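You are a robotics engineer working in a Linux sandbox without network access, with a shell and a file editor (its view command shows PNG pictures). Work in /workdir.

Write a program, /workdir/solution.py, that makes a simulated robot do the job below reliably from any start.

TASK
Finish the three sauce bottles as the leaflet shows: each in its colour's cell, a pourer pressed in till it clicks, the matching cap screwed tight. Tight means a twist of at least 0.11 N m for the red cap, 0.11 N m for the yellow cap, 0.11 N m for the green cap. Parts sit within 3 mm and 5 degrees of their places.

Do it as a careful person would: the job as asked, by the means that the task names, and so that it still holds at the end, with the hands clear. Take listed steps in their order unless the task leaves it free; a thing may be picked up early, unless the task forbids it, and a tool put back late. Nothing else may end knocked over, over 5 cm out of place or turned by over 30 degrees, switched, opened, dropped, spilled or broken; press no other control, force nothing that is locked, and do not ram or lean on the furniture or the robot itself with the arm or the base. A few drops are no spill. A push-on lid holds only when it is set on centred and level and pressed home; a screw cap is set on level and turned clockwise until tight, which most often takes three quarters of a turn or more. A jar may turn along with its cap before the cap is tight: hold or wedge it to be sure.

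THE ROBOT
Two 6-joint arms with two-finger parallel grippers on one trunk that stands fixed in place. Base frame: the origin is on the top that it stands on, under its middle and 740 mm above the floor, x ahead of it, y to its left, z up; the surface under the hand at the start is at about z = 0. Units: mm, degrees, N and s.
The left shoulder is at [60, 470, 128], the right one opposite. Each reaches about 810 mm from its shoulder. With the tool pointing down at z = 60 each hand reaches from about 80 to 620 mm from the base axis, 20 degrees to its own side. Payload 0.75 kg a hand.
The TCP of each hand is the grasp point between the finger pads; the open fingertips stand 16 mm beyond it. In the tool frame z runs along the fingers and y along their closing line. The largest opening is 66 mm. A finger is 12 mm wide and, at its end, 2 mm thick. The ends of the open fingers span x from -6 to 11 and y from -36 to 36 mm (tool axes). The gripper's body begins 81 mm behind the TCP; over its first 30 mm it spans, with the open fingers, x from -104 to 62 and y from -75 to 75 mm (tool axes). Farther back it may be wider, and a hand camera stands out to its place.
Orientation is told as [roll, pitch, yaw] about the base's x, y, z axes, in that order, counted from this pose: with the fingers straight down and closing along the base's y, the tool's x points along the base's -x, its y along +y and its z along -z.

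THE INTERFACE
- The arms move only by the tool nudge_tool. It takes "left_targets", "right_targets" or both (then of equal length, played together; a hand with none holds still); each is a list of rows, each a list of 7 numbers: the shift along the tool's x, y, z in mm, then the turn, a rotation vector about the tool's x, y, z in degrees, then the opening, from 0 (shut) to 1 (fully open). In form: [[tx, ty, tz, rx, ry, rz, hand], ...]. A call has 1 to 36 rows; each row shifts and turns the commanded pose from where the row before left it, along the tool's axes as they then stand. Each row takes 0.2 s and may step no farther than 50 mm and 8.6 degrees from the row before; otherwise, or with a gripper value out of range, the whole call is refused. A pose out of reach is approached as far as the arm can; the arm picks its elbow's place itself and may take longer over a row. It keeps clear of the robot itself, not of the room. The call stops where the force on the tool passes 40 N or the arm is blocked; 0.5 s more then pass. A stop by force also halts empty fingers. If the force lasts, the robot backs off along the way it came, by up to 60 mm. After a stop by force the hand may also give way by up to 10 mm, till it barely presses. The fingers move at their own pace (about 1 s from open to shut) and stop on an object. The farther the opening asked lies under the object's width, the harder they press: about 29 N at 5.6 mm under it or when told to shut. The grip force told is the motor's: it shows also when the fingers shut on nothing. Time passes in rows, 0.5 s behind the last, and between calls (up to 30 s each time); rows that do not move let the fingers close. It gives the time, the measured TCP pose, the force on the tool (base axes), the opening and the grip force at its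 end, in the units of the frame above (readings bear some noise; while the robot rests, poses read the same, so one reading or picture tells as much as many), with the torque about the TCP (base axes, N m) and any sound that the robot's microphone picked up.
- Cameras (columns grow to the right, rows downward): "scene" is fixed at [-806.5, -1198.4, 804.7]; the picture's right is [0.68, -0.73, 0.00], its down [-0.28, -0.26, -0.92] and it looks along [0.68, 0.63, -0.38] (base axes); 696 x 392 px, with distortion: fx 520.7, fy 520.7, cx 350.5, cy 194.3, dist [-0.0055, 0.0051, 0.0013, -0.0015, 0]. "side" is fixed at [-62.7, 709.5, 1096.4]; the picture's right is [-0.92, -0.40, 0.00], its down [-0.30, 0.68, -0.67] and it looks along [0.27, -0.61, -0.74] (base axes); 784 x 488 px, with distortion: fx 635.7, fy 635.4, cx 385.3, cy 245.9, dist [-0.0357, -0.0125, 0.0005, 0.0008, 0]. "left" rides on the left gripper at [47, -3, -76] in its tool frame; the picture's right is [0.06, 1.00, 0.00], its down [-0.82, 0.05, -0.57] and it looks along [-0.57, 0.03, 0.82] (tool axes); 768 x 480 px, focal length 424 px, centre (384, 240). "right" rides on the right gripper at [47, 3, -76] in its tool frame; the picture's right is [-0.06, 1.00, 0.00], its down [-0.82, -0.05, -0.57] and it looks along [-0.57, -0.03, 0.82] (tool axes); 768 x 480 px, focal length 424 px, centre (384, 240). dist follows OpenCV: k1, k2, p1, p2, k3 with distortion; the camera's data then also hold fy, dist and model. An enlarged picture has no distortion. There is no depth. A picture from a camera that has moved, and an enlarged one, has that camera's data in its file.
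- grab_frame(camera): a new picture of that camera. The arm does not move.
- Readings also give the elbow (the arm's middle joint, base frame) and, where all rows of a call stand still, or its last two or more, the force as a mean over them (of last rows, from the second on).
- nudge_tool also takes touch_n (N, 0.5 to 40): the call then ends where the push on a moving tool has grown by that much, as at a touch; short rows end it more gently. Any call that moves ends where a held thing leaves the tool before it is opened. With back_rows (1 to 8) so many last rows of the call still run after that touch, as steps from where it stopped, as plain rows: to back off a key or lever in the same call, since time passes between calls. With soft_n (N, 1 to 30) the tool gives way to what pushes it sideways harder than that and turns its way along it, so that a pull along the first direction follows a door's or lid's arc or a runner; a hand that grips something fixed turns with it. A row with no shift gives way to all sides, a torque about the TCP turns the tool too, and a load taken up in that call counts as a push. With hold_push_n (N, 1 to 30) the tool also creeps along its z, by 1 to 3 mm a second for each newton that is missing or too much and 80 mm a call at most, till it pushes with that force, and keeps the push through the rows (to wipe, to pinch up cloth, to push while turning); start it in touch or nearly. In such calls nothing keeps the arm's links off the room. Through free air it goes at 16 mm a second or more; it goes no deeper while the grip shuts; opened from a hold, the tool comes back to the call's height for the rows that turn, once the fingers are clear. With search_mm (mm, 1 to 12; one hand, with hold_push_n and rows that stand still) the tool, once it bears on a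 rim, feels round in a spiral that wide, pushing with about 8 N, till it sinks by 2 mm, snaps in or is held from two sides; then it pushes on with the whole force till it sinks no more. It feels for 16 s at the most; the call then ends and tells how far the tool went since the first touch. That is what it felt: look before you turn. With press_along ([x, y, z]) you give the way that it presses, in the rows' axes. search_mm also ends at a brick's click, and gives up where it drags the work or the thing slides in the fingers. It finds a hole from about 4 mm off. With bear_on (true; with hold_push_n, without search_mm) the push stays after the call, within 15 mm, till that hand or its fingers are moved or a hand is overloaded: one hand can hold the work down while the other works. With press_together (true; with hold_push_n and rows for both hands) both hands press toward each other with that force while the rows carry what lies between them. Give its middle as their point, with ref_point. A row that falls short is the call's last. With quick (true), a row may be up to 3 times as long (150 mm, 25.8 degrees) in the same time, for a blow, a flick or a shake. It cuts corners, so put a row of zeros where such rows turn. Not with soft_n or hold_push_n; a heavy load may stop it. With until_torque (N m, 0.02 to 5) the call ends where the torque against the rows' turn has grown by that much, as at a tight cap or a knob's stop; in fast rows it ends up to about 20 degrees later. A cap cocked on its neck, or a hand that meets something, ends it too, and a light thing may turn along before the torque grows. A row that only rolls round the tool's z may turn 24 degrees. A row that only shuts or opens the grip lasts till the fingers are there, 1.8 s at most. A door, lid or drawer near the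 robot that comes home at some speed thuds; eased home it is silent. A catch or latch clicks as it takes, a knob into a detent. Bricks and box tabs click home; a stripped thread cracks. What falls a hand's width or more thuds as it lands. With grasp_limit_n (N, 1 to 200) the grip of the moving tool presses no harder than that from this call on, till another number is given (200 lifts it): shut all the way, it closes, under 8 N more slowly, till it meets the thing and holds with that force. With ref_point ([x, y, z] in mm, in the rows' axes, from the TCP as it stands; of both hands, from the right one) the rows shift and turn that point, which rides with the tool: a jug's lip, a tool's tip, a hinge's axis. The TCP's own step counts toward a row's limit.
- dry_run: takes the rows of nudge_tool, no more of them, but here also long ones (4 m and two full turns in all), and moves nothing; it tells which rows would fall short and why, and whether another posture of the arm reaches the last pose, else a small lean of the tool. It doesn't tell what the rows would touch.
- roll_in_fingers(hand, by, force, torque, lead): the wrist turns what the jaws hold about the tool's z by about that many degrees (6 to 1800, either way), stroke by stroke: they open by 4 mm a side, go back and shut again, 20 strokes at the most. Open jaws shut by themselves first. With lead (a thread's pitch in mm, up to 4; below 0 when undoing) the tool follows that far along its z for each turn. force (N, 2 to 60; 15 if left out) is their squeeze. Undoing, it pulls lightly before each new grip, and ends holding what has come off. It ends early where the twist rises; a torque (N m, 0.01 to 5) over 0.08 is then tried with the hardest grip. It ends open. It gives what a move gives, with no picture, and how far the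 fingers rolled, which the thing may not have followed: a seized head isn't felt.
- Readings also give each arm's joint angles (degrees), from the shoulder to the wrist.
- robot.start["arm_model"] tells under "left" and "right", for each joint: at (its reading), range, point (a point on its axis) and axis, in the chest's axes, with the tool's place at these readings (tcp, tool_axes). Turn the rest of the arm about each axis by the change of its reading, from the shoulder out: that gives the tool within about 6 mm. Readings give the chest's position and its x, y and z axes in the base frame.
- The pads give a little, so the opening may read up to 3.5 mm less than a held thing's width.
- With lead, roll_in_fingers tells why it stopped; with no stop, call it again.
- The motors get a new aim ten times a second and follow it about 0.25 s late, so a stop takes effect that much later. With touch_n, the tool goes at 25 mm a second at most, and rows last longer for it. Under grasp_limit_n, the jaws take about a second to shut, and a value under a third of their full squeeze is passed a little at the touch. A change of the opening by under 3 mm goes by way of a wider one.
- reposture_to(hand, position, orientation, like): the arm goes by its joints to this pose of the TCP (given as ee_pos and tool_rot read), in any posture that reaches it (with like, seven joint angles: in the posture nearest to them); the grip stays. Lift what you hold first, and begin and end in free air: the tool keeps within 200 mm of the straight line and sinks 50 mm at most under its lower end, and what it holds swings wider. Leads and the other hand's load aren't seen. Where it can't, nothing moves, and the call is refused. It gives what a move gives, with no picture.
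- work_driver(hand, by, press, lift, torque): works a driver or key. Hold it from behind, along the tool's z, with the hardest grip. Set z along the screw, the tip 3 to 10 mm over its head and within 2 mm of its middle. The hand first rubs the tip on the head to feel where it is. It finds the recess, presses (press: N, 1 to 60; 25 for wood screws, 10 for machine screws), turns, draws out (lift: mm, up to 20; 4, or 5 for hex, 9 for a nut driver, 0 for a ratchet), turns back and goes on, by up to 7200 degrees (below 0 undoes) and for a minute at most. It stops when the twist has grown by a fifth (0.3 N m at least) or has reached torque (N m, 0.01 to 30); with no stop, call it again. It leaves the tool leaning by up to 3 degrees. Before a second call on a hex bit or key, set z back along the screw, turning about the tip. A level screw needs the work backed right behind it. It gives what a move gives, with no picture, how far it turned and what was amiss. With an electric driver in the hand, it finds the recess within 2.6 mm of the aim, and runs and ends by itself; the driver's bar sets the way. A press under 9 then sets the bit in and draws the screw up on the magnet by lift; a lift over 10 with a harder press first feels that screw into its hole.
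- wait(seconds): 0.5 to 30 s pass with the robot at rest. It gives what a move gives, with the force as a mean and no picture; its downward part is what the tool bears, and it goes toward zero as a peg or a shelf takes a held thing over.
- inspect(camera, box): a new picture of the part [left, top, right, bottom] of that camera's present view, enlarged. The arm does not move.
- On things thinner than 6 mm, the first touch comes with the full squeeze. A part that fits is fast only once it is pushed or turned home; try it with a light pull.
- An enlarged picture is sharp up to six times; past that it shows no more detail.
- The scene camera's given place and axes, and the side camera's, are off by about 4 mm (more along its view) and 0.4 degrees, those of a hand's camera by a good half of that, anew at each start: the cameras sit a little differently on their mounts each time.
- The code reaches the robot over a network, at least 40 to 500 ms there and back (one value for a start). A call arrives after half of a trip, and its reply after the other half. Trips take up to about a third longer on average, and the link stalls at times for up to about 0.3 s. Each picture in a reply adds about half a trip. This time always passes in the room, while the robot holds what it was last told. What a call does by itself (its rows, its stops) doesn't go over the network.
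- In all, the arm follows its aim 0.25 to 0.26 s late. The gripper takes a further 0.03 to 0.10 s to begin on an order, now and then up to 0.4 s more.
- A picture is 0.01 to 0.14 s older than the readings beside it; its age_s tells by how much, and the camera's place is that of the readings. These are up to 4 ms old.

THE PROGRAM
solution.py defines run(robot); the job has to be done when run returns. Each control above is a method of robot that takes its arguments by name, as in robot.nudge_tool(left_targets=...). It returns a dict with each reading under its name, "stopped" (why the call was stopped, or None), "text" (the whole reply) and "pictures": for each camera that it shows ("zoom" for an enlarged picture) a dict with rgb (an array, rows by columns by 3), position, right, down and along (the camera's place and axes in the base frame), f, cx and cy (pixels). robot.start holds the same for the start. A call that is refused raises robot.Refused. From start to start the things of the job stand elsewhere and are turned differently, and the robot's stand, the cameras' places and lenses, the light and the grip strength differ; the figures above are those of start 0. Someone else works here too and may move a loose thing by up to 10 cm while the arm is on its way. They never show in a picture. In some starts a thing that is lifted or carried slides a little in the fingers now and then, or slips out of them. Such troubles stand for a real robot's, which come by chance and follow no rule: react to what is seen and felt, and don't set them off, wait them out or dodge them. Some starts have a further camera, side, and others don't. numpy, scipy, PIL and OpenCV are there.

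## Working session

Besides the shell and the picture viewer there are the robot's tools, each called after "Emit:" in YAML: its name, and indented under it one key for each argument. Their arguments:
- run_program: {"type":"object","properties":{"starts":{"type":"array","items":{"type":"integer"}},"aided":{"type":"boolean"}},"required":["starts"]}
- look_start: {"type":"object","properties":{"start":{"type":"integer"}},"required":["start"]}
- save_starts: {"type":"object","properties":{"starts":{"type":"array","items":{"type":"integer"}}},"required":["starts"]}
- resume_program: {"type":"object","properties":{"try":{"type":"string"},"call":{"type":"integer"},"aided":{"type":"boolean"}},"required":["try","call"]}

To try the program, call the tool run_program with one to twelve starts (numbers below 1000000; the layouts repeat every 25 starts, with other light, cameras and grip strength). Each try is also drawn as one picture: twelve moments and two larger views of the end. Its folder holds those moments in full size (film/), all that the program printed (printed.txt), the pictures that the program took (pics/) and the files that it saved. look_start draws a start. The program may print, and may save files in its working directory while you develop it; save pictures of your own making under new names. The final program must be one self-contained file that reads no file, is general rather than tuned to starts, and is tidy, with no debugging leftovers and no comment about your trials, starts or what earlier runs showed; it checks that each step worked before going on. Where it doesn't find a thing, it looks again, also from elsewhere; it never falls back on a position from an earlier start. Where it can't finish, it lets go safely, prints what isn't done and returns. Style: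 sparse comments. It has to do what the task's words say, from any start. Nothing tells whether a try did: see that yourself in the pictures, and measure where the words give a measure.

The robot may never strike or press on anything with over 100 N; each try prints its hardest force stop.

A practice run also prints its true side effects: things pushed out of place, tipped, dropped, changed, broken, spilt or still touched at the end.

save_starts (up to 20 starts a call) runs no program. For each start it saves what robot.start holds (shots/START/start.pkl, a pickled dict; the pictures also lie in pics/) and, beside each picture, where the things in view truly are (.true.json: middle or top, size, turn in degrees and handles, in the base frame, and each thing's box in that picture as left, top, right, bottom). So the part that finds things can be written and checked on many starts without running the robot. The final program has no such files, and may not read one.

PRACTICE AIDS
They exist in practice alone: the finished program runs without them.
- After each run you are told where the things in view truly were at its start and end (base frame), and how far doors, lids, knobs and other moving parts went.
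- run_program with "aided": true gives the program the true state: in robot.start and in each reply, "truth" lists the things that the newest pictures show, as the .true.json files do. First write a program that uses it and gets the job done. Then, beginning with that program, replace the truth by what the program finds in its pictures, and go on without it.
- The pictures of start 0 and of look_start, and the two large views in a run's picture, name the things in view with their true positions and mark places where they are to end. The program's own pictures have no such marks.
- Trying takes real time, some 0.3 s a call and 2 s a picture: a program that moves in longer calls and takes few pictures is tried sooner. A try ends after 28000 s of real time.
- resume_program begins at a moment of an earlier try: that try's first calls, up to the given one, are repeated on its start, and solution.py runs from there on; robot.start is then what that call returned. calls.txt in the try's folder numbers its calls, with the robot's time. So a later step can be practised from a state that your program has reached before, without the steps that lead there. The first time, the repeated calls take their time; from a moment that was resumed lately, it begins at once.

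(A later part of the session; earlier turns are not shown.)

```bash
cd /workdir; cat src/g_find.py src/h_plan.py
```

```text
# ---------------------------------------------------------------- finding things

STEP = 4.
TABLE_LOW, TABLE_HIGH = np.array([60., -620.]), np.array([680., 620.])


def block(low, high, heights):
    axes = [np.arange(a, b, STEP) for a, b in zip(low, high)]
    return np.stack(np.meshgrid(*axes, heights, indexing='ij'), -1).astype(np.float32)


def map_at(image, points):
    """Reads a map of the table."""
    cell = np.clip(((points[..., :2] - TABLE_LOW) / STEP).round().astype(int), 0, np.subtract(image.shape, 1))
    return image[cell[..., 0], cell[..., 1]]


def class_shares(views, caddy, points):
    """For each class and point of a block, the share of the pictures that show that class there."""
    counts = np.zeros((8, *points.shape[:3]), np.uint8)
    for view in views:
        ground = points[:, :, 0]
        shown = (np.linalg.norm(ground - view.T[:3, 3], axis=2) < 640) & (view.labels_at(ground) != HIDDEN)
        if shown.any():
            columns = points[shown].reshape(-1, points.shape[2], 3)
            labels = np.full(points.shape[:3], HIDDEN, np.uint8)
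            labels[shown] = np.concatenate([np.where(view.behind(caddy, P), HIDDEN, view.labels_at(P))
                                            for P in np.array_split(columns, len(columns) // 4000 + 1)])
            for c in (WOOD, RED, YELLOW, GREEN, PALE, BLUE):
                counts[c] += labels == c
    return counts / np.maximum(counts.sum(0), 2.5, dtype=np.float32)


def find_slab(image, edge, out, allowed):
    """The place on a map of the table where an outline is most plainly brighter inside than outside."""
    best = -9, None
    for yaw in np.arange(-35, 35, 1.):
        kernel = np.zeros((121, 121), np.float32)
        for d in (-6, -3, 3, 6):
            cells = ((edge + d * out) @ rz(yaw).T / STEP).round().astype(int) + 60
            np.add.at(kernel, (cells[:, 0], cells[:, 1]), -np.sign(d) / (2 * len(edge)))
        scores = cv2.filter2D(image.astype(np.float32), -1, kernel, borderType=cv2.BORDER_REPLICATE) * allowed
        if scores.max() > best[0]:
            at = TABLE_LOW + STEP * np.array(np.unravel_index(scores.argmax(), scores.shape))
            best = scores.max(), pose([*at, 0], rz(yaw))
    return best


def map_table(room, views):
    """Finds the leaflet and the two boards."""
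    points = block(TABLE_LOW, TABLE_HIGH, [3.])
    shares, points = class_shares(views, room.caddy, points)[..., 0], points[:, :, 0]
    edge, out = rectangle_edges((30, 0, 0), (30, 210), (4, 40))
    front = out[:, 0] < .5
    score, T = find_slab(shares[PALE], edge[front], out[front], points[..., 0] > 400)
    room.leaflet = T if score > .45 else None
    levels = []
    for view in views:
        xy = view.project(points + UP * 5)
        wood, level = sample(view.labels, xy, True) == WOOD, np.log(sample(view.rgb, xy)[..., 1] + 10.)
        if wood.sum() > 500:
            levels.append(np.ma.array(level - np.median(level[wood]), mask=~wood))
    level = np.ma.median(np.ma.array(levels), axis=0).filled(0)
    room.boards = []
    for half, side in (((120, 50), 1), ((110, 75), -1)):
        score, T = find_slab(np.clip(level / .25, -.3, 1), *rectangle_edges((0, 0, 0), half, (30, 15)),
                             side * points[..., 1] > 0)
        if score > .4:
            room.boards.append((T, (*half, 10)))
        if score > .4 and side < 0:
            rings = min((apply(T, grid([-77, 0, 77], [y], [0])) for y in (-37, 37)),
                        key=lambda at: map_at(level, at[:, None] + ring(9, 0, 8)).mean())
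            room.boards += [(pose(at), (14, 20)) for at in rings]


def map_cloths(room, views):
    """Finds what else covers the table."""
    points = block(TABLE_LOW, TABLE_HIGH, [3.])
    shares, points = class_shares(views, room.caddy, points)[..., 0], points[:, :, 0]
    covered = (shares[WOOD] < .3) & (shares.sum(0) > .3) & (room.distance(points + UP * 15) > 12)
    room.cloth = ndimage.distance_transform_edt(~ndimage.binary_opening(covered, np.ones((7, 7)))) * STEP
    room.seen = shares.sum(0) > .7


def resting_ways(shape):
    """Ways in which a cap or a pourer may stand or lie."""
    if shape is CAP:
        return [np.eye(3)] + [rz(yaw) @ ry(90) for yaw in range(0, 180, 30)]
    return [np.eye(3), rx(180)] + [rz(yaw) @ ry(90) for yaw in range(0, 360, 45)]


# Spots on a bottle's faces: four on the white field, six on the colour.
SKIN = np.array([[rz(90 * k) @ (21, y, z) for z in (52, 66, 74, 30, 12) for y in (-10, 10)] for k in range(4)])


def skin_scores(views, part, poses):
    """How well a bottle's labels and colour show for each of many poses."""
    P = np.einsum('nij,fkj->nfki', poses[:, :3, :3], SKIN) + poses[:, None, None, :3, 3]
    out = np.einsum('nij,fj->nfi', poses[:, :3, :3], SKIN.mean(1) * [1, 1, 0] / 21)
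    hits, seen = np.zeros((2, *P.shape[:3]))
    for view in views:
        sight = view.T[:3, 3] - P[:, :, 0]
        facing = (sight * out).sum(2) > .25 * np.linalg.norm(sight, axis=2)
        labels = view.labels_at(P.reshape(len(P), -1, 3)).reshape(P.shape[:3])
        shown = facing[..., None] & (labels != HIDDEN) & ~view.behind(part.room.caddy, P)
        seen += shown
        hits += shown & (labels == [PALE] * 4 + [part.colour] * 6)
    return np.prod([hits[..., k].sum((1, 2)) / (seen[..., k].sum((1, 2)) + 2)
                    for k in (slice(0, 4), slice(4, 6), slice(6, 10))], axis=0)


def best_fit(views, part, guesses, reaches):
    """Fits from several starts; upright is given the benefit of the doubt."""
    fits = filter(None, [fit_part(views, part, T, (6, 6, 6, 15, 15, 15), reaches) for T in guesses])
    return max(fits, key=lambda fit: fit['share'] + .04 * (fit['T'][2, 2] > .97), default=None)


class Search:
    """Looks for parts in a block of space."""

    def __init__(self, room, views, low, high):
        self.room, self.views = room, views
        self.points = block(low, high, np.arange(2, 124, STEP))
        self.shares = class_shares(views, room.caddy, self.points)

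    def read(self, colour, points):
        cell = ((points - self.points[0, 0, 0]) / STEP).round().astype(int)
        within = ((cell >= 0) & (cell < self.points.shape[:3])).all(-1)
        return (self.shares[colour][tuple(np.moveaxis(cell * within[..., None], -1, 0))] * within).mean(-1)

    def views_of(self, point):
        views = [view for view in self.views if view.labels_at(point[None])[0] != HIDDEN
                 and not view.behind(self.room.caddy, point)]
        return sorted(views, key=lambda view: -norm(view.T[:3, 3] - point))[-6:]

    def seeds(self, part):
        """Places where the part's colour stands out from what is about it."""
        own, n = self.shares[part.colour], 3 if part.shape is POURER else 5
        peak = ndimage.uniform_filter(own, n) - .7 * ndimage.uniform_filter(own, 2 * n + 5, mode='constant')
        peak[:, :, 23 if part.shape is BOTTLE else 17:] = 0
        tops = (peak == ndimage.maximum_filter(peak, (2 * n + 1, 2 * n + 1, 61))) & (peak > .15)
        spots = self.points[tops].astype(float)
        worth = peak[tops] + .7 * self.read(WOOD, spots[:, None] * [1, 1, 0] + ring(2 * part.shape.radius + 8, 6, 12))
        spots = spots[np.argsort(-worth)]
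        return [spot for spot in spots[self.room.distance(spots + UP * 12, [part]) > 1] if len(self.views_of(spot)) > 1]

    def bottle_guesses(self, part, seed):
        """The likeliest ways for a bottle to stand or lie at a seed."""
        core, neck = lathe((13, 10), (13, 34), (13, 78))[::6], lathe((5, 104))[::8]
        around = lathe((12, -9), (33, 10), (33, 45), (33, 76))[::6]
        spots = grid(np.arange(-20, 21, 5), np.arange(-20, 21, 5), (0, 10)) + seed * [1, 1, 0]

        def placings(R, count):
            feet = spots - R[:, 2] * [22, 22, 0] - UP * (BOTTLE.pieces[0][0] @ R[2]).min()
            inside, top, outside = [feet[:, None] + points @ R.T for points in (core, neck, around)]
            score = self.read(part.colour, inside) + .5 * self.read(PALE, top) - .7 * self.read(part.colour, outside)
            return [pose(foot, R) for foot in feet[np.argsort(-score)[:count]]]

        lying = [ry(tilt) for tilt in (25, 47, 69, 90, 100)] + [ry(90) @ rz(45)]
        lying = np.array([T for yaw in range(0, 360, 12) for R in lying for T in placings(rz(yaw) @ R, 6)])
        likeliest = lying[np.argsort(-skin_scores(self.views_of(seed), part, lying))[:3]]
        return [placings(rz(yaw), 1)[0] for yaw in (0, 30, 60)] + list(likeliest)

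    def find(self, part):
        """The pose of a part among the things that are not yet known, or None."""
        best = dict(share=part.shape.sure)
        for seed in self.seeds(part)[:10]:
            if part.shape is BOTTLE:
                guesses = self.bottle_guesses(part, seed)
            else:
                guesses = [pose(seed - R @ part.shape.middle, R) for R in resting_ways(part.shape)]
            views = self.views_of(seed)
            fit = best_fit(views, part, guesses, (8, 5, 3, 2, 1))
            if fit and fit['share'] > best['share']:
                best = fit if self.room.distance(apply(fit['T'], part.shape.middle), [part]) > 3 else best
            if best['share'] > 1.33 * part.shape.sure:
                break
        return best.get('T')


# ---------------------------------------------------------------- planning

PAD = np.array([(np.interp(z, [-20, 0, 16], edge), 0, z) for z in TIP - np.arange(45.)
                for edge in ([-15, -7, -1.5], [17, 12, 9])])
DIAGONAL, STEP_COST, LYING_COST = 57., 100., 140.
Hold = collections.namedtuple('Hold', 'T slant width opening cost')


def holds(shape):
    """The ways in which a part can sit in the fingers."""
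    for slant in np.arange(-112.5, 113, 7.5):
        R = ry(slant) @ DOWN
        for rank, (depth, low) in enumerate(shape.grips):
            pinch = np.array([0 if shape is CAP and not slant else 3.5, 0, TIP - depth])
            pad = (PAD - pinch) @ R
            T = pose(pinch - R[:, 2] * (low - pad[abs(pad[:, 0]) < shape.radius - 1, 2].min()), R)
            yield Hold(T, abs(slant), shape.width, shape.opening, 6 * rank)
            if shape is BOTTLE:
                yield Hold(T @ pose(R=rz(45)), abs(slant), DIAGONAL, FULL_OPEN, 40)


def snug_holds(shape):
    """Holds by the fingers' ends that serve to get a part out of a tight place."""
    if shape is BOTTLE:
        ways = [(rz(roll), 42 + abs(roll) / 2, -2, at, abs(roll) + abs(at - 50) / 2)
                for roll in (0, -18, 18) for at in (12, 30, 50, 66, 76)]
    else:
        ways = [(rx(skewed), np.ptp(shape.points @ rx(skewed)[1]), 2.5, shape.middle[2], 30 * (skewed % 90 > 0))
                for skewed in (0, -20, 20, -45, 45, -70, 70, 90)]
    for slant, (R, width, depth, at, cost) in itertools.product(range(-180, 180, 15), ways):
        R = ry(slant) @ DOWN @ R
        yield Hold(pose([3.5, 0, TIP - depth] - R[:, 2] * at, R), 90, width, width + 7, cost)


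def drawn_back(tool, shape, hold):
    """The tool's pose, so far back that its fingers are clear of the part."""
    return tool @ pose(-UP * min(TIP - apply(hold, shape.points)[:, 2].min() + 12, 75))


def aligned(tool, hold, T, shape):
    """The tool's pose, turned as little as may be, that brings the part it holds to T."""
    R = (tool @ hold)[:3, :3]
    R = swing(R[:, 2], T[:3, 2]) @ R
    if shape is BOTTLE:
        R = turn(-T[:3, 2] * wrap(heading(T[:3, :3].T @ R[:, 0]), 90)) @ R
    return pose(T[:3, 3], R) @ inv(hold)


def cheapest(costs, judge, limit=np.inf, patience=40):
    """The least sum of a first cost and what judge(index, room left) adds to it, and its index."""
    best, order = None, np.flatnonzero(costs < limit)
    for k in order[np.argsort(costs.flat[order])]:
        k = np.unravel_index(k, costs.shape)
        if costs[k] > limit - 1 or not patience:
            break
        total = costs[k] + judge(k, limit - costs[k])
        patience -= total < np.inf
        if total < limit:
            limit, best = total, k
    return (np.inf, None) if best is None else (limit, best)


def first_costs(arm, tools, opening, spare=SPARE):
    """What the postures for many tool poses cost; those out of reach or in the table are barred."""
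    tilt = np.degrees(np.arccos(np.clip(-tools[..., 2, 2], -1, 1)))
    ends = (tools[..., 2, 3] + tools[..., 2, :3] @ [3.7, 0, TIP] - 5.3 * abs(tools[..., 2, 0])
            - (opening / 2 + 2) * abs(tools[..., 2, 1]))
    palm = (tools[..., 2, 3:] + tools[..., 2, :3] @ PALM[:, :3].T - PALM[:, 3]).min(-1)
    q, left = arm.rough_joints(tools)
    leeway = arm.leeway(np.where(np.arange(6) == 2, np.maximum(q, 30), q))
    cost = (tilt ** 2 / 100 + np.maximum(48 - q[..., 2], 0) + .04 * abs(q[..., 3]) + .02 * abs(q[..., 5])
            + np.maximum(15 - leeway, 0))
    return np.where((tilt < 62) & (ends > .5) & (palm > 2.5) & (left > spare) & (leeway > -3), cost, np.inf)


def spins(step):
    return np.array([pose(R=rz(a)) for a in range(0, 360, step)])


class Plan:
    """Chooses how to take a part and where to bring it: to its place, or to a spot from which it can get there."""

    def __init__(self, arms, part):
        self.room, self.arms, self.part, self.place = part.room, arms, part, part.room.caddy @ part.home
        self.shape, self.holds = part.shape, list(holds(part.shape))
        self.spins = spins(90 if self.shape is BOTTLE else 15)
        self.direct = np.array([[self.to_place(arm, hold)[0] for hold in self.holds] for arm in arms])
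        self.prospects = {}

    def strain(self, arm, poses, opening, skip=()):
        """What speaks against passing through poses."""
        qs = [arm.reach(T) for T in poses]
        if any(q is None for q in qs):
            return np.inf
        free = self.room.clearance(arm, qs, opening, (self.part, *skip)).min()
        return max(16 - free, 0) ** 2 / 6 if free > 2.5 else np.inf

    def to_place(self, arm, hold):
        """The cost of fitting the part from this hold, and the tool's pose when it is home."""
        if hold.slant > self.shape.slant or hold.width != self.shape.width:
            return np.inf, None
        tools = self.place @ self.spins @ inv(hold.T)
        if self.shape is CAP:
            q, spare = arm.rough_joints(tools)
            costs = first_costs(arm, tools, hold.opening, -10) + 8 * np.maximum(22 - spare, 0) + .06 * (q[:, 5] + 180)
        else:
            costs = first_costs(arm, pose(UP * self.shape.entry) @ tools, hold.opening) + hold.slant / 2
        ups = [0, self.shape.entry + 15]
        cost, k = cheapest(costs, lambda k, _: self.strain(
            arm, [shifted(tools[k], UP * up) for up in ups] + [drawn_back(tools[k], self.shape, hold.T)],
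            hold.opening, self.part.beneath))
        return cost, None if k is None else tools[k]

    def first_grasps(self, T, holds):
        """The tool's poses for all holds round a part at T, and their first costs for each arm."""
        if self.shape is not BOTTLE:
            T = pose(T[:3, 3], rz(heading(T[:3, 2])) @ ry(angle(T[:3, 2], UP)))
        tools = T @ self.spins[:, None] @ np.array([inv(hold.T) for hold in holds])
        openings, own = np.array([(hold.opening, hold.cost) for hold in holds]).T
        costs = np.array([first_costs(arm, tools, openings) for arm in self.arms])
        return tools, costs + own + 60 * tools[..., 2, 1] ** 2

    def grasps(self, T, holds, onward, judge=lambda *_: 0, limit=np.inf):
        """The best grasp of the part at T, given what each arm and hold will cost further on."""
        tools, costs = self.first_grasps(T, holds)

        def judge_grasp(k, room):
            arm, hold, tool = self.arms[k[0]], holds[k[2]], tools[k[1:]]
            poses = [tool, drawn_back(tool, self.shape, hold.T), shifted(tool, UP * 25)]
            cost = self.strain(arm, poses, hold.opening, () if self.part.seat is None else self.part.beneath)
            return cost + judge(k[0], k[2], room - cost) if cost < room else np.inf

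        cost, k = cheapest(costs + onward[:, None], judge_grasp, limit)
        return (cost, None, None, None) if k is None else (cost, self.arms[k[0]], holds[k[2]], tools[k[1:]])

    def prospect(self, T):
        """Roughly what it would cost to fit the part from T."""
        slants = np.array([hold.slant for hold in self.holds])
        steps = 1 + np.isinf(self.direct).all(1)[:, None] + (slants > 53) + (slants > 83)
        onward = np.minimum(self.direct, STEP_COST * steps + np.minimum(slants, 53) ** 2 / 100)
        return self.grasps(T, self.holds, onward)[0]

    def spots(self):
        """Bare places on the table, what each costs for its want of room, and the prospect of standing there."""
        points = grid(np.arange(110, 471, 10), np.arange(-480, 481, 10), [0])
        free = np.minimum(self.free(points), 85) * map_at(self.room.seen, points)
        chosen = []
        for k in np.argsort(.02 * abs(points[:, 1]) - free):
            near = np.linalg.norm(points[chosen] - points[k], axis=1) < 25 + .2 * abs(points[k, 1])
            if free[k] > self.shape.radius + 16 and not near.any():
                chosen.append(k)
        prospects = [self.prospect(pose(points[k])) for k in chosen]
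        return points[chosen], (85 - free[chosen]) ** 2 / 150, np.array(prospects)

    def free(self, points):
        return np.minimum(self.room.distance(points * [1, 1, 0], [self.part]), map_at(self.room.cloth, points))

    def set_downs(self, arm, hold):
        """The part's poses for all spots and ways to set it down from a hold, and their first costs."""
        spots, costs, prospects = self.spots
        R = DOWN @ hold.T[:3, :3]
        axis = unit(cross(UP, R[:, 2])) if abs(R[2, 2]) < .99 else np.array([0, 1, 0])
        tilts = np.array(sorted({sign * rest for rest in self.shape.rests for sign in (-1, 1)}))
        ways = [turn(axis * tilt) @ swing(R[:, 2], UP) @ R for tilt in tilts]
        ways = [pose(-R @ self.shape.middle * [1, 1, 0] - UP * (self.shape.points @ R[2]).min(), R) for R in ways]
        poses = np.reshape([pose(spot) for spot in spots], (-1, 1, 1, 4, 4)) @ spins(30)[:, None] @ ways
        costs = costs + .01 * np.linalg.norm(spots - self.part.centre, axis=1)
        costs = costs[:, None] + np.where(abs(tilts) > 45, LYING_COST, tilts ** 2 / 12 + prospects[:, None])
        return poses, costs[:, None] + first_costs(arm, poses @ inv(hold.T), hold.opening)

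    def to_table(self, arm, hold, limit=np.inf):
        """The cost of setting the part down from this hold and going on from there, and the tool's pose for it."""
        poses, costs = self.set_downs(arm, hold)

        def judge(k, room):
            T, tool, balls = poses[k], poses[k] @ inv(hold.T), self.shape.balls
            lying, key = T[2, 2] < .7, (k[0], round(heading(T[:3, 2]) / 30) % 12, hold.width)
            if lying and key not in self.prospects:
                tight = (self.free(apply(T, balls[:, :3])) - balls[:, 3]).min() < 12
                self.prospects[key] = np.inf if tight else max(self.prospect(T) - LYING_COST, 0)
            cost = self.prospects[key] if lying else 0
            if cost < room:
                cost += self.strain(arm, [tool, drawn_back(tool, self.shape, hold.T), shifted(tool, UP * 30)], hold.opening)
            return cost

        cost, k = cheapest(costs, judge, limit, 25)
        return cost, None if k is None else poses[k] @ inv(hold.T)

    def detour(self, holds, shunned, limit):
        """The best grasp for setting the part down elsewhere."""
        usable = np.isfinite(self.first_grasps(self.part.T, holds)[1]).any(1)
        least = np.array([[self.set_downs(arm, hold)[1].min(initial=np.inf) if usable[i, j] else np.inf
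                           for j, hold in enumerate(holds)] for i, arm in enumerate(self.arms)])
        known = {}

        def judge(i, j, room):
            if (i, j) not in known:
                known[i, j] = self.to_table(self.arms[i], holds[j], least[i, j] + room + 20)[0] - least[i, j]
            return known[i, j]

        return self.grasps(self.part.T, holds, STEP_COST + least + shunned, judge, limit)

    def choose(self, favourite=None):
        """The best arm, hold and tool pose to take the part with."""
        shunned = np.array([[25 * (favourite not in (None, arm))] for arm in self.arms])
        best = self.grasps(self.part.T, self.holds, self.direct + shunned)
        if best[0] > STEP_COST:
            best = min(best, self.detour(self.holds, shunned, best[0]), key=lambda grasp: grasp[0])
        if best[0] == np.inf:
            best = self.detour(list(snug_holds(self.shape)), shunned, np.inf)
        if best[0] == np.inf:
            raise Trouble('no way to take it')
        return best[1:]


def standing(T):
    """The upright pose on the table that a leaning part drops into."""
    return pose(T[:3, 3] * [1, 1, 0], swing(T[:3, 2], UP) @ T[:3, :3])
```

```bash
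cd /workdir; cat src/i_rig.py
```

```text
# ---------------------------------------------------------------- looking about

SURVEY, HOLLOW = [(330, 430), (210, 170), (420, 170)], .15


def levelled(T):
    """Takes a pose that is all but upright to be so."""
    return pose(T[:3, 3], swing(T[:3, 2], UP) @ T[:3, :3]) if angle(T[:3, 2], UP) < 4.5 else T


def flipped(T, shape):
    return T @ about(shape.middle, rx(180))


def hollowness(view, T):
    """How much darker than its rim the foot of a cap is; None if it doesn't show."""
    rim, inside = apply(T, ring(13.6, 0)), apply(T, lathe((3, 0), (6, 0), (9, 0)))
    if unit(view.T[:3, 3] - T[:3, 3]) @ T[:3, 2] > -.35 or (view.labels_at(rim) == HIDDEN).mean() > .2:
        return None
    rim, inside = [sample(view.rgb, view.project(P)[None])[0].max(1) + 10. for P in (rim, inside)]
    return float(np.log(np.median(rim) / np.percentile(inside, 30)))


class Rig:
    """Both arms, and what their cameras show."""

    def __init__(self, robot):
        self.robot, self.room, self.clicked, self.surveys = robot, Room(), False, 0
        self.arms = [Arm(side, self, robot.start) for side in ('left', 'right')]
        self.calibration, self.parked = Calibration(self.arms), []

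    def call(self, name, **arguments):
        reply = getattr(self.robot, name)(**arguments)
        for arm in self.arms:
            arm.read(reply)
        self.clicked |= bool(re.search('heard:.*(snap|click)', reply['text']))
        return reply

    def move(self, arm, q, **options):
        for step in (40, 20, 12):
            vias = None if q is None else self.room.route(arm, q)
            if vias is None:
                raise Trouble('no clear way')
            if not arm.swing_to(vias, step, rest=1, **options)['stopped']:
                return
            arm.line(shifted(arm.tool, UP * 40))
        raise Trouble('stopped on the way')

    def park(self, arm):
        if arm not in self.parked:
            self.move(arm, arm.joints_for(pose([230, -430 * arm.sign, 280], DOWN)), grip=FULL_OPEN)
            self.parked.append(arm)

    def go(self, arm, q, **options):
        """Takes an arm to joint angles, with the other one out of the way."""
        self.park(self.arms[arm is self.arms[0]])
        self.parked = [other for other in self.parked if other is not arm]
        self.move(arm, q, **options)

    def look(self, arm):
        view = arm.look()
        if arm.held:
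            self.watch_hold(arm, view)
        self.watch_caddy(view)
        return view

    def watch_hold(self, arm, view):
        """Measures how the part sits in the fingers, and hides it in the picture."""
        part, tool, hold, best = arm.held, view.tool, arm.hold, .3
        down = unit(-tool[2, :3] * [1, 0, 1])
        axes = np.kron(np.eye(2), tool[:3, :3] @ swing(UP, down))
        for slide, pitch in itertools.product((0, 3, 6, 10), (0, -4, 4, -8, 8) if part.shape is BOTTLE else [0]):
            slid = int(bool(slide or pitch))
            fit = fit_part([view], part, tool @ pose(down * slide, ry(pitch)) @ hold,
                           axes * (.25, .4, .5 + slid / 2, .4, .5 + slid / 2, .6), (3, 2, 1.5, 1, 1)[1 - slid:], .5,
                           swell=1.5)
            merit = fit['share'] - .04 * slid - .005 * abs(pitch) if fit else 0
            if merit > best:
                best, arm.hold = merit, inv(tool) @ fit['T']
        for points, _ in part.shape.pieces:
            view.hide(cv2.convexHull(view.project(apply(tool @ arm.hold, points)).astype(np.float32)))

    def watch_caddy(self, view):
        """Notes where the picture shows the caddy, and learns the arm's errors from it."""
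        found, calibration = spot_caddy(view), self.calibration
        fit = calibration.places and fit_caddy(view, inv(calibration.caddy) @ view.T, (12, 8, 4, 2, 2))
        if found and (not fit or found['count'] > fit['count'] + 10):
            fit = found
        if fit and fit['whole']:
            if not calibration.places or calibration.weigh(view, fit)[0] > 40 > 2 * calibration.weigh(view, fit, True)[0]:
                calibration.new_place(on_table(view.T @ inv(fit['camera'])))
                calibration.add(view, fit)
            elif not view.arm.held and calibration.weigh(view, fit)[0] < 40:
                calibration.add(view, fit)
            self.room.caddy = calibration.caddy
            view.place()
        if fit and fit['fair']:
            surprise, camera = calibration.weigh(view, fit)
            view.over_caddy = camera if surprise < 40 else None

    def caddy_in(self, view):
        """The caddy's pose as it is seen from a view."""
        return self.room.caddy if view.over_caddy is None else view.T @ inv(view.over_caddy)

    def visit(self, arm, point, distance, merit, floor):
        """Takes a picture of a point from the clear posture of most merit; None if there is none."""
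        for scale in (1, 1.3, 1.7):
            options = sorted(outlooks(arm, point, distance * scale), key=lambda option: -merit(*option))
            for q, _ in options:
                if (arm.tool_at(q)[2, 3] > floor and self.room.clearance(arm, [q])[0] > 30
                        and self.room.route(arm, q) is not None):
                    self.go(arm, q, grip=None if arm.held else FULL_OPEN)
                    return self.look(arm)
        return None

    def vantage(self, arm, view, tool, points):
        """Joint angles level with a pose, from which points show past the fingers and their load as they are in view."""
        def merit(q):
            T = arm.tool_at(q)
            return (view.labels_at(points, T @ inv(view.tool) @ view.T) != HIDDEN).mean() - .002 * norm(gap(T, tool))

        qs = [arm.reach(shifted(tool, d), 15) for d in grid(*[range(-96, 97, 12)] * 2, [0])]
        qs = sorted((q for q in qs if q is not None), key=merit, reverse=True)
        return next((q for q in qs if self.room.clearance(arm, [q])[0] > 12), None)

    def inspect(self, arm, point, distance, count, floor=0):
        """Pictures of a point from different sides."""
        views = []

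        def merit(q, sight):
            apart = min([45] + [angle(sight, point - view.T[:3, 3]) for view in views])
            return apart - .15 * travel(q, arm.q) - max(angle(sight, -UP) - 28, 0)

        for _ in range(count):
            views += filter(None, [self.visit(arm, point, distance, merit, floor)])
        for view in views:
            view.place()
        return views

    def calibrate(self, arm):
        """Looks at the caddy from the postures that tell most about an arm's errors."""
        tried = []

        def merit(q, _):
            apart = min([25] + [travel(q, other) for other in tried])
            return self.calibration.gain(arm, q) - .02 * travel(q, arm.q) + .3 * apart

        while len(tried) < 4 or len(tried) < 11 and sum(s[0] is arm for s in self.calibration.sightings) < 7:
            self.visit(arm, self.room.caddy[:3, 3] + UP * CADDY_TOP, (300, 250)[len(tried) % 2], merit, 170)
            tried.append(arm.q)

    def survey(self):
        """Looks over the whole table, each time from other places, and finds all that is loose on it."""
        room, views, offset = self.room, [], rz(140 * self.surveys)[:, 0] * 50 * bool(self.surveys)
        for arm in sorted(self.arms, key=lambda arm: abs(arm.tool[1, 3]), reverse=True):
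            own = [view for x, y in SURVEY for view in self.inspect(arm, offset + (x, -arm.sign * y, 0), 400, 3, 170)]
            if not self.surveys and len(own) > 3:
                arm.fingers = find_fingers(own)
            views += own
        self.surveys += 1
        if room.caddy is None:
            raise Trouble('the caddy was not found')
        for arm in sorted(self.arms, key=lambda arm: arm in self.parked):
            if sum(s[0] is arm for s in self.calibration.sightings) < 7 or room.seen is None:
                self.calibrate(arm)
        for view in views:
            view.place()
        map_table(room, views)
        search, loose = Search(room, views, TABLE_LOW, TABLE_HIGH), [part for part in room.parts if part.seat is None]
        for part in loose:
            part.loose = None
        for part in loose:
            part.loose = search.find(part)
        pourers = sorted((part for part in loose if part.shape is POURER and part.T is not None),
                         key=lambda part: (room.caddy @ part.home)[1, 3])
        for part, T in zip(pourers, sorted((part.T for part in pourers), key=lambda T: T[1, 3])):
            part.loose = T
        map_cloths(room, views)

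    def find_again(self, part):
        """Looks for a part about the place where it was lost, and then everywhere."""
        if part.lost_at is not None:
            near = np.clip(part.lost_at * [1, 1, 0], [150, -500, 0], [520, 500, 0])
            views = self.inspect(self.arms[int(near[1] < 0)], near, 340, 4, 150)
            part.loose = Search(self.room, views, near[:2] - 170, near[:2] + 170).find(part)
        if part.loose is None:
            self.survey()
        if part.loose is None:
            raise Trouble('not found')

    def examine(self, arm, part):
        """Measures a loose part from close by; gives the pictures."""
        shape, before = part.shape, part.centre
        views = self.inspect(arm, before + UP * 8, 160 + .7 * shape.height, 3, 100 + before[2])
        guesses = [part.T, flipped(part.T, shape)]
        if shape is not BOTTLE:
            guesses += [pose(before - R @ shape.middle, R) for R in resting_ways(shape)]
        fit = best_fit(views, part, guesses, (8, 5, 3, 2, 1, 1))
        if not fit or fit['share'] < shape.sure * (.7 if norm(apply(fit['T'], shape.middle) - before) < 4 else 1):
            part.lose(before)
            raise Trouble('it is not where it was')
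        part.loose = fit['T']
        if shape is CAP:
            part.loose = self.open_end_first(arm, part, views)
        return views

    def open_end_first(self, arm, part, views):
        """A cap's pose, with its foot at the open end."""
        ends = [part.T, flipped(part.T, CAP)]
        for _ in range(3):
            shown = [[h for h in (hollowness(view, T) for view in views) if h is not None] for T in ends]
            if any(shown):
                foot, top = [np.mean(values) if values else HOLLOW for values in shown]
                return ends[int(top > foot)]
            views += filter(None, [self.visit(arm, part.centre, 190, lambda q, sight: abs(sight @ part.T[:3, 2]), 80)])
        raise Trouble('its open end does not show')
```

```bash
cd /workdir; cat src/j_job.py; cat dev/wrap.py
```

```text
# ---------------------------------------------------------------- the job

LEAD, TIGHT = 3.3, .16


class Job(Rig):
    """Fits the parts one by one."""

    def take(self, arm, part, hold, tool, views):
        """Closes the fingers on a part, after a last look from just before it."""
        shape, way = part.shape, tool[:3, 2]
        self.go(arm, arm.reach(drawn_back(tool, shape, hold.T) @ pose(-UP * 12)), grip=hold.opening)
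        views = views + [self.look(arm)]
        if part.seat is None:
            for view in views:
                view.place()
            fit = fit_part(views, part, part.T, (2, 2, 2, 3, 3, 3), (3, 2, 1, 1))
            if not fit or fit['last'] < .25:
                raise Trouble('it is not before the fingers')
            part.loose = levelled(fit['T'])
        tool = aligned(tool, hold.T, levelled(part.T), shape)
        arm.settle(drawn_back(tool, shape, hold.T), .5 + shape.width / 50, 3, way)
        arm.line(tool, 5)
        if 2.5 < gap(arm.tool, tool)[:3] @ way < 12:
            arm.line(tool @ pose(-UP * 1.5), 3)
        if norm(gap(arm.tool, tool)[:3]) > 4.5:
            raise Trouble('the fingers did not get round it')
        reached = inv(arm.tool) @ tool
        arm.send([], grip=0, rest=3)
        if not shape.width - 4 < arm.opening < 1.025 * hold.width + 1.2:
            raise Trouble('the fingers did not close on it as they should')
        arm.held, arm.hold, arm.width = part, shifted(hold.T, reached[:3, 3] * [1, 0, 1]), hold.width

    def lift(self, arm):
        """Raises the held part clear of where it stands; gives a picture of it."""
        part = arm.held
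        self.clicked, part.seat, part.loose = False, None, part.T
        sunk = part.shape.level + part.shape.entry - part.T[2, 3]
        arm.line(shifted(arm.tool, UP * (sunk + 12 if 0 < sunk < part.shape.entry + 5 else 30)), 5)
        return self.look(arm)

    def let_go(self, arm):
        """Opens the fingers and draws them back."""
        shape, hold = arm.held.shape, arm.hold
        arm.relax()
        arm.held = None
        arm.send([], grip=arm.opening + shape.opening - shape.width, rest=2)
        arm.line(drawn_back(arm.tool, shape, hold), 6)

    def set_down(self, arm, plan):
        """Sets the held part where it is best taken anew, or else where it came from."""
        part = arm.held
        tool = plan.to_table(arm, Hold(arm.hold, 0, arm.width, arm.width + part.shape.opening - part.shape.width, 0))[1]
        tool = aligned(arm.tool, arm.hold, part.loose, part.shape) if tool is None else tool
        T = tool @ arm.hold
        self.go(arm, arm.reach(shifted(tool, UP * 30)))
        self.look(arm)
        tool = aligned(tool, arm.hold, T, part.shape)
        arm.line(shifted(tool, UP * 6), 6)
        arm.line(shifted(tool, -UP * 2.5), 1.5, rest=1)
        T = arm.tool @ arm.hold
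        part.loose = standing(T) if T[2, 2] > .7 else T
        self.let_go(arm)

    def sight_place(self, part, view):
        """Where the held part must go, by a picture; None if that does not show."""
        place = self.caddy_in(view) @ part.home
        if part.shape is BOTTLE:
            return None if view.over_caddy is None else place
        below = part.beneath[-1].shape
        fit = find_top([view], below, shifted(place, UP * (below.level - part.shape.level)))
        seen = shifted(fit['T'], UP * (part.shape.level - below.level))
        return seen if fit['share'] > (.7 if below is BOTTLE else .9) and norm(gap(place, seen)[:3]) < 4 else None

    def line_up(self, arm, tool):
        """Brings the held part to just over its place; gives the tool's pose for when it is home."""
        part, view, place = arm.held, self.look(arm), None
        shape, home = part.shape, self.room.caddy @ part.home
        if shape is BOTTLE:
            signs = apply(self.room.caddy, CADDY_SPOTS[EDGE_CLASS != PALE])
        else:
            signs = apply(home, lathe((8, 6), (16, 6), (24, 6))) + UP * 20 * (shape is CAP)
        for height in (60, 25, 95):
            self.go(arm, self.vantage(arm, view, shifted(tool, UP * (shape.entry + height)), signs))
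            view = self.look(arm)
            seen = self.sight_place(part, view)
            place = place if seen is None else seen
            if place is not None and height == 25:
                break
        if place is None or norm(gap(home, place)[:3]) > 15:
            raise Trouble('its place is not where it was')
        self.go(arm, arm.reach(shifted(tool, UP * (shape.entry + 15))))
        for _ in range(3):
            hold = arm.hold
            if shape is CAP and (angle(hold[:3, 2], -UP) > 6 or norm(hold[:2, 3]) > 3):
                raise Trouble('it sits askew in the fingers')
            tool = aligned(tool, pose(hold[:3, 3], DOWN) if shape is CAP else hold, place, shape)
            arm.settle(shifted(tool, UP * shape.entry), .6)
            self.look(arm)
            if self.clicked or norm((tool @ arm.hold - tool @ hold)[:2, 3]) < 1:
                return tool
        raise Trouble('it keeps sliding in the fingers')

    def lower(self, arm, tool, height, step=2.):
        """Lowers the tool to a height over a pose; tells by how much it stays above that pose."""
        arm.line(shifted(tool, UP * height), step, rest=1)
        return apply(arm.tool, arm.tip)[2] - apply(tool, arm.tip)[2]

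    def enter(self, arm, tool):
        """Gets the held part over the rim of its place."""
        shape = arm.held.shape
        aim, low, high = {BOTTLE: (24, -9, 29), POURER: (3, -9, 6.5), CAP: (1, 3.5, 12)}[shape]
        for _ in range(3):
            tool = self.line_up(arm, tool)
            height = self.lower(arm, tool, aim)
            if height > high:
                height = self.lower(arm, tool, max(aim, height - 9))
            if low < height <= high:
                return tool
            arm.relax()
            arm.line(shifted(tool, UP * (shape.entry + 15)), 5)
        raise Trouble('it does not go in')

    def press(self, arm):
        """Pushes the held pourer down till it clicks."""
        light = arm.force[2]
        for _ in range(16):
            if self.clicked or arm.force[2] - light > 28:
                break
            if arm.send([shifted(arm.command, -UP * 2.5)], rest=1)['stopped']:
                break
        return self.clicked

    def stroke(self, arm):
        """The angles between which the wrist is free to roll."""
        rolls = np.arange(-165, 166, 10.)
        free = self.room.clearance(arm, [np.r_[arm.q[:5], roll] for roll in rolls], CAP.opening, arm.held.beneath)
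        runs = ndimage.label(free > min(7, free.max() - 1))[0]
        return rolls[runs == runs[np.argmin(abs(rolls - arm.q[5]) + 999 * (runs == 0))]][[0, -1]]

    def tighten(self, arm, idle):
        """Turns on by small steps; tells whether the cap holds against a twist well over the idle one."""
        twists = []
        for _ in range(12):
            arm.roll(1.5, 1, rest=1)
            twists.append(arm.twist - idle)
            if len(twists) > 1 and np.mean(twists[-2:]) > TIGHT + .08:
                return True
            if len(twists) > 3 and np.mean(twists[-2:]) < .05:
                return False
        return np.mean(twists[-5:]) > TIGHT

    def screw(self, arm):
        """Turns the held cap down, stroke by stroke, till it is tight."""
        (low, high), idle, turned = self.stroke(arm), [], 0
        while turned < 1500:
            if arm.q[5] > high - 35:
                arm.send([], grip=CAP.opening - 5, rest=2)
                arm.roll(low - arm.q[5], 8)
                idle.append(-arm.twist)
                arm.send([], grip=0, rest=3)
            before, usual = arm.q[5], np.median(idle or [.1])
            stopped = arm.roll(min(high - 20 - before, 100), 5, LEAD, until_torque=.1)['stopped']
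            turned += max(arm.q[5] - before, 10)
            if not stopped and arm.twist < usual + .08:
                idle.append(arm.twist)
            elif self.tighten(arm, usual):
                return True
        return False

    def fasten(self, arm, tool):
        """Takes the held part home from within the rim, and lets go; tells whether that was felt to work."""
        part = arm.held
        part.seat = part.home
        if part.shape is BOTTLE:
            felt = self.lower(arm, tool, -2, 3) < 4
        else:
            felt = self.press(arm) if part.shape is POURER else self.screw(arm)
        self.let_go(arm)
        self.calibration.new_place(self.room.caddy, 1.5)
        return felt

    def check(self, arm, part):
        """Measures a part in the caddy; tells whether it is home."""
        shape, home = part.shape, part.home
        views = self.inspect(arm, apply(self.room.caddy @ home, UP * shape.height * .8), 170 + shape.height / 3, 3, 165)
        caddy = self.caddy_in(views[-1])
        if shape is POURER:
            fits = [find_top(views, shape, caddy @ home, np.arange(-1.5, 12, .5))]
        else:
            fits = [fit_part(views, part, caddy @ shifted(home, UP * up), (2, 2, 4, 3, 3, 5), (5, 3, 2, 1, 1))
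                    for up in (0, 6, 12)]
        fit = max(filter(None, fits), key=lambda fit: fit['share'], default=None)
        if not fit or fit['share'] < (.85 if shape is POURER else .3):
            part.lose((caddy @ home)[:3, 3])
            raise Trouble('it is not in its place')
        part.seat = inv(caddy) @ fit['T']
        return norm(gap(home, part.seat)[:3]) < 2.8 and angle(part.seat[:3, 2], UP) < 4.5

    def advance(self, part):
        """One grasp: fits a part, or brings it to where the next grasp can."""
        if part.T is None:
            self.find_again(part)
        arm = Plan(self.arms, part).choose()[0]
        views = self.examine(arm, part) if part.seat is None else []
        plan = Plan(self.arms, part)
        taker, hold, tool = plan.choose(arm)
        if taker is not arm:
            return
        self.take(arm, part, hold, tool, views)
        if part.seat is None or part.shape is BOTTLE:
            self.lift(arm)
            tool = plan.to_place(arm, hold._replace(T=arm.hold))[1]
            if tool is None:
                self.set_down(arm, plan)
                return
            tool = self.enter(arm, tool)
        felt = self.fasten(arm, tool)
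        part.done = self.check(arm, part) and felt
        if not part.done:
            raise Trouble('it is not home')

    def free_hands(self, part):
        """After a trouble, lets go of the part where that is safe, and backs off."""
        for arm in [arm for arm in self.arms if arm not in self.parked]:
            arm.relax()
            if not arm.held:
                arm.send([], grip=max(arm.opening + 8, part.shape.opening), rest=2)
                arm.line(arm.tool @ pose(-UP * 40), 6)
            elif part.seat is not None:
                self.let_go(arm)
            else:
                arm.line(shifted(arm.tool, UP * 40), 5)
                self.set_down(arm, Plan(self.arms, part))

    def attempt(self, what, step, *arguments):
        try:
            step(*arguments)
            return True
        except (Trouble, self.robot.Refused) as trouble:
            print(f'{what}: {trouble}')
            return False

    def finish(self, part):
        """One round of attempts at a part."""
        part.rounds, troubles = part.rounds + 1, 0
        if part.rounds > 1 and part.loose is not None and part.seat is None:
            self.attempt('survey', self.survey)
        for _ in range(8):
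            if not self.attempt(part, self.advance, part):
                troubles += 1
                any(self.attempt(part, self.free_hands, part) for _ in range(3))
            if part.done or troubles == 3:
                return

    def next_part(self):
        """Bottles go first, then pourers, then caps, each time the easiest; what keeps failing waits till the end."""
        def urgency(part):
            return part.rounds > 1, ORDER.index(part.shape), part.rounds

        parts = [part for part in self.room.parts
                 if not part.done and part.rounds < 3 and len(part.beneath) == ORDER.index(part.shape)]
        parts = [part for part in parts if urgency(part) == min(map(urgency, parts))]
        return min(parts, key=lambda part: np.inf if part.T is None else Plan(self.arms, part).prospect(part.T),
                   default=None)

    def work(self):
        if any(self.attempt('survey', self.survey) for _ in range(3)):
            while not any(arm.held for arm in self.arms) and (part := self.next_part()):
                self.finish(part)
        for arm in self.arms:
            self.attempt('parking', self.park, arm)
        left = [str(part) for part in self.room.parts if not part.done]
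        print('Not done: ' + ', '.join(left) if left else 'All three bottles are finished.')


def run(robot):
    Job(robot).work()


# ================= development wrapper (not part of the final program)
import pickle as _pk, time as _tm, traceback as _tb, os as _os
np.set_printoptions(linewidth=250, suppress=True, precision=1)
class _D: n=0; txt=None; clock=0; truth={}; t0=_tm.process_time(); quiet=0; replies=[]; job=None
def _p(*a):
    if _D.txt is None: _D.txt=open('out.txt','w')
    print('%4d %5.0f'%(_D.n,_D.clock),*a,file=_D.txt,flush=True)
class _Robot:
    def __init__(s,r): s.r=r; s.start=r.start; s.Refused=r.Refused; s.note(r.start); _D.replies.append(('start',{},s.strip(r.start)))
    def strip(s,r):
        r=dict(r); r['pictures']={k:{a:b for a,b in p.items() if a!='rgb'} for k,p in r.get('pictures',{}).items()}; return r
    def note(s,r):
        for t in r.get('truth') or []:
            n=t['name']
            if any(w in n for w in('bottle','cap','caddy','pourer','leaflet')):
                c=np.array(t['centre']); L=_D.truth.setdefault(n,[])
                if 'pourer' in n:
                    if not any(norm(c-o)<2.5 for o in L[-12:]): L.append(c); _p('      truth',n,t['centre'],t['tilt'])
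                elif not L or norm(c-L[-1])>2.5: L.append(c); _p('      truth',n,t['centre'],t['yaw'],t['tilt'])
    def __getattr__(s,name):
        f=getattr(s.r,name)
        def g(**kw):
            r=f(**kw); _D.n+=1; _D.clock=r.get('clock',_D.clock); s.note(r); _D.replies.append((name,kw,s.strip(r)))
            if name=='nudge_tool':
                side='left' if 'left_targets' in kw else 'right'
                extra=[l for l in r['text'].split('\n') if not l.startswith(('left','right','clock','chest','stops so'))]
                _p('    .',side[0],len(kw[side+'_targets']),np.array(r[side+'_ee_pos']),'g',r[side+'_finger_gap'],'F',np.array(r[side+'_force']),'tz',r[side+'_ft_torque'][2],'q6',r[side+'_joint angles'][6],*(['>>',r['stopped'],' / '.join(extra)[:300]] if r['stopped'] or extra else []))
            return r
        return g
def _fmt(a):
    if isinstance(a,Arm): return a.side
    if isinstance(a,Part): return COLOURS[a.cell][0]+a.shape.name+('' if a.T is None else '%s t%d'%(a.centre.round(),angle(a.T[:3,2],UP)))
    if isinstance(a,Hold): return 'hold(slant %d w %d %s)'%(a.slant,a.width,a.T[:3,3])
    if isinstance(a,np.ndarray) and a.shape==(4,4): return 'T%s z%s'%(a[:3,3],(a[:3,2]*100).round())
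    if isinstance(a,(list,tuple)): return '['+' '.join(map(_fmt,a))+']'
    if isinstance(a,View): return 'v%d'%a.n
    if isinstance(a,float): return '%.2f'%a
    if callable(a) or isinstance(a,Plan): return ''
    return str(a)
def _trace(cls,name,enter=True,quiet=False):
    if not hasattr(cls,name): return
    f=getattr(cls,name)
    def g(self,*a,**k):
        if enter: _p('>',name,*map(_fmt,a))
        _D.quiet+=quiet; t=_tm.process_time()
        try: r=f(self,*a,**k)
        except Trouble as e: _p('! ',name,'TROUBLE',e); raise
        finally: _D.quiet-=quiet
        t=_tm.process_time()-t
        if r is not None: _p('<',name,_fmt(r),'cpu %.0f'%t if t>3 else '')
        return r
    setattr(cls,name,g)
def _draw(views,part,T,tag):
    ims=[]
    for v in views[-4:]:
        im=v.rgb[...,::-1].copy(); e=outline(v,part.shape,part.colour,T)
        if e:
            for p in e[1]: cv2.circle(im,(int(p[0]*16),int(p[1]*16)),16,(255,255,0),-1,16,4)
        cv2.putText(im,'%d'%v.n,(5,25),0,.8,(255,255,255),2); ims.append(im)
    cv2.imwrite('z%04d_%s.jpg'%(_D.n,tag),np.hstack(ims))
_fit0,_best0,_look0,_watch0,_caddy0,_hol0,_settle0=fit_part,best_fit,Arm.look,Rig.watch_hold,Rig.watch_caddy,hollowness,Arm.settle
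def fit_part(views,part,T,*a,**k):
    f=_fit0(views,part,T,*a,**k)
    if not _D.quiet:
        held=views[-1].arm.held is part
        if f:
            d=gap(T,f['T']); d=np.kron(np.eye(2),views[-1].tool[:3,:3].T)@d if held else d
            _p('   fit','held' if held else '',part.shape.name,len(views),'share %.2f last %.2f'%(f['share'],f['last']),d)
            if not held: _draw(views,part,f['T'],part.shape.name)
        else: _p('   fit',part,'NONE')
    return f
def best_fit(views,part,guesses,reaches):
    _D.quiet+=1; f=_best0(views,part,guesses,reaches); _D.quiet-=1
    if not _D.quiet:
        _p('   best',part.shape.name,f and ('%.2f'%f['share'],gap(guesses[0],f['T']),_fmt(f['T'])))
        if f: _draw(views,part,f['T'],'best')
    return f
_top0=find_top
def find_top(views,shape,T,*a):
    f=_top0(views,shape,T,*a); _p('   top',shape.name,'share %.2f'%f['share'],(inv(T)@f['T'])[:3,3]); ims=[]
    for v in views:
        im=v.rgb[...,::-1].copy()
        for p in v.project(apply(f['T'],ring(10.7 if shape is BOTTLE else 2.5,shape.height,20))): cv2.circle(im,(int(p[0]*16),int(p[1]*16)),14,(255,255,0),-1,16,4)
        ims.append(im)
    cv2.imwrite('z%04d_top.jpg'%_D.n,np.hstack(ims)); return f
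def _look(self):
    v=_look0(self); v.n=_D.n; return v
def _watch(self,arm,view):
    _watch0(self,arm,view); _p('   hold',_fmt(arm.hold)); 
    keep=view.labels; _draw([view],arm.held,view.tool@arm.hold,'held')
def _caddy(self,view):
    c=self.calibration; before=c.places and c.caddy; T=view.T; n=len(c.places); m=len(c.sightings); _caddy0(self,view)
    if view.over_caddy is not None or len(c.sightings)>m:
        _p('   caddy',view.arm.side,'NEW PLACE' if len(c.places)>n else '','added' if len(c.sightings)>m else 'local',gap(before@pose(UP*46),T@inv(view.over_caddy)@pose(UP*46)) if n and view.over_caddy is not None else '')
def hollowness(view,T):
    h=_hol0(view,T)
    if h is not None: _p('   hollow',view.n,'%.2f'%h,_fmt(T))
    return h
def _settle(self,T,*a,**k):
    n=_D.n; r=_settle0(self,T,*a,**k); _p('   settle',_D.n-n,gap(T,self.tool)); return r
Arm.look,Rig.watch_hold,Rig.watch_caddy,Arm.settle=_look,_watch,_caddy,_settle
for _n in 'survey calibrate find_again examine take let_go set_down line_up enter press screw tighten fasten check advance finish free_hands lift stroke'.split(): _trace(Job,_n)
for _n in 'sight_place lower next_part'.split(): _trace(Job,_n,False)
for _n in 'choose'.split(): _trace(Plan,_n,False)
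_trace(Search,'find',True,True)
_run0=run
def run(robot):
    init=Job.__init__
    def keep(self,r): _D.job=self; init(self,r)
    Job.__init__=keep
    try: _run0(_Robot(robot))
    except Exception: _p('CRASH',_tb.format_exc()); print(_tb.format_exc()[-600:])
    j=_D.job; _p('END',sum(p.done for p in j.room.parts),'cpu %.0f'%(_tm.process_time()-_D.t0)); print(_D.n,'calls')
    _pk.dump(_D.replies,open('replies.pkl','wb'))
```

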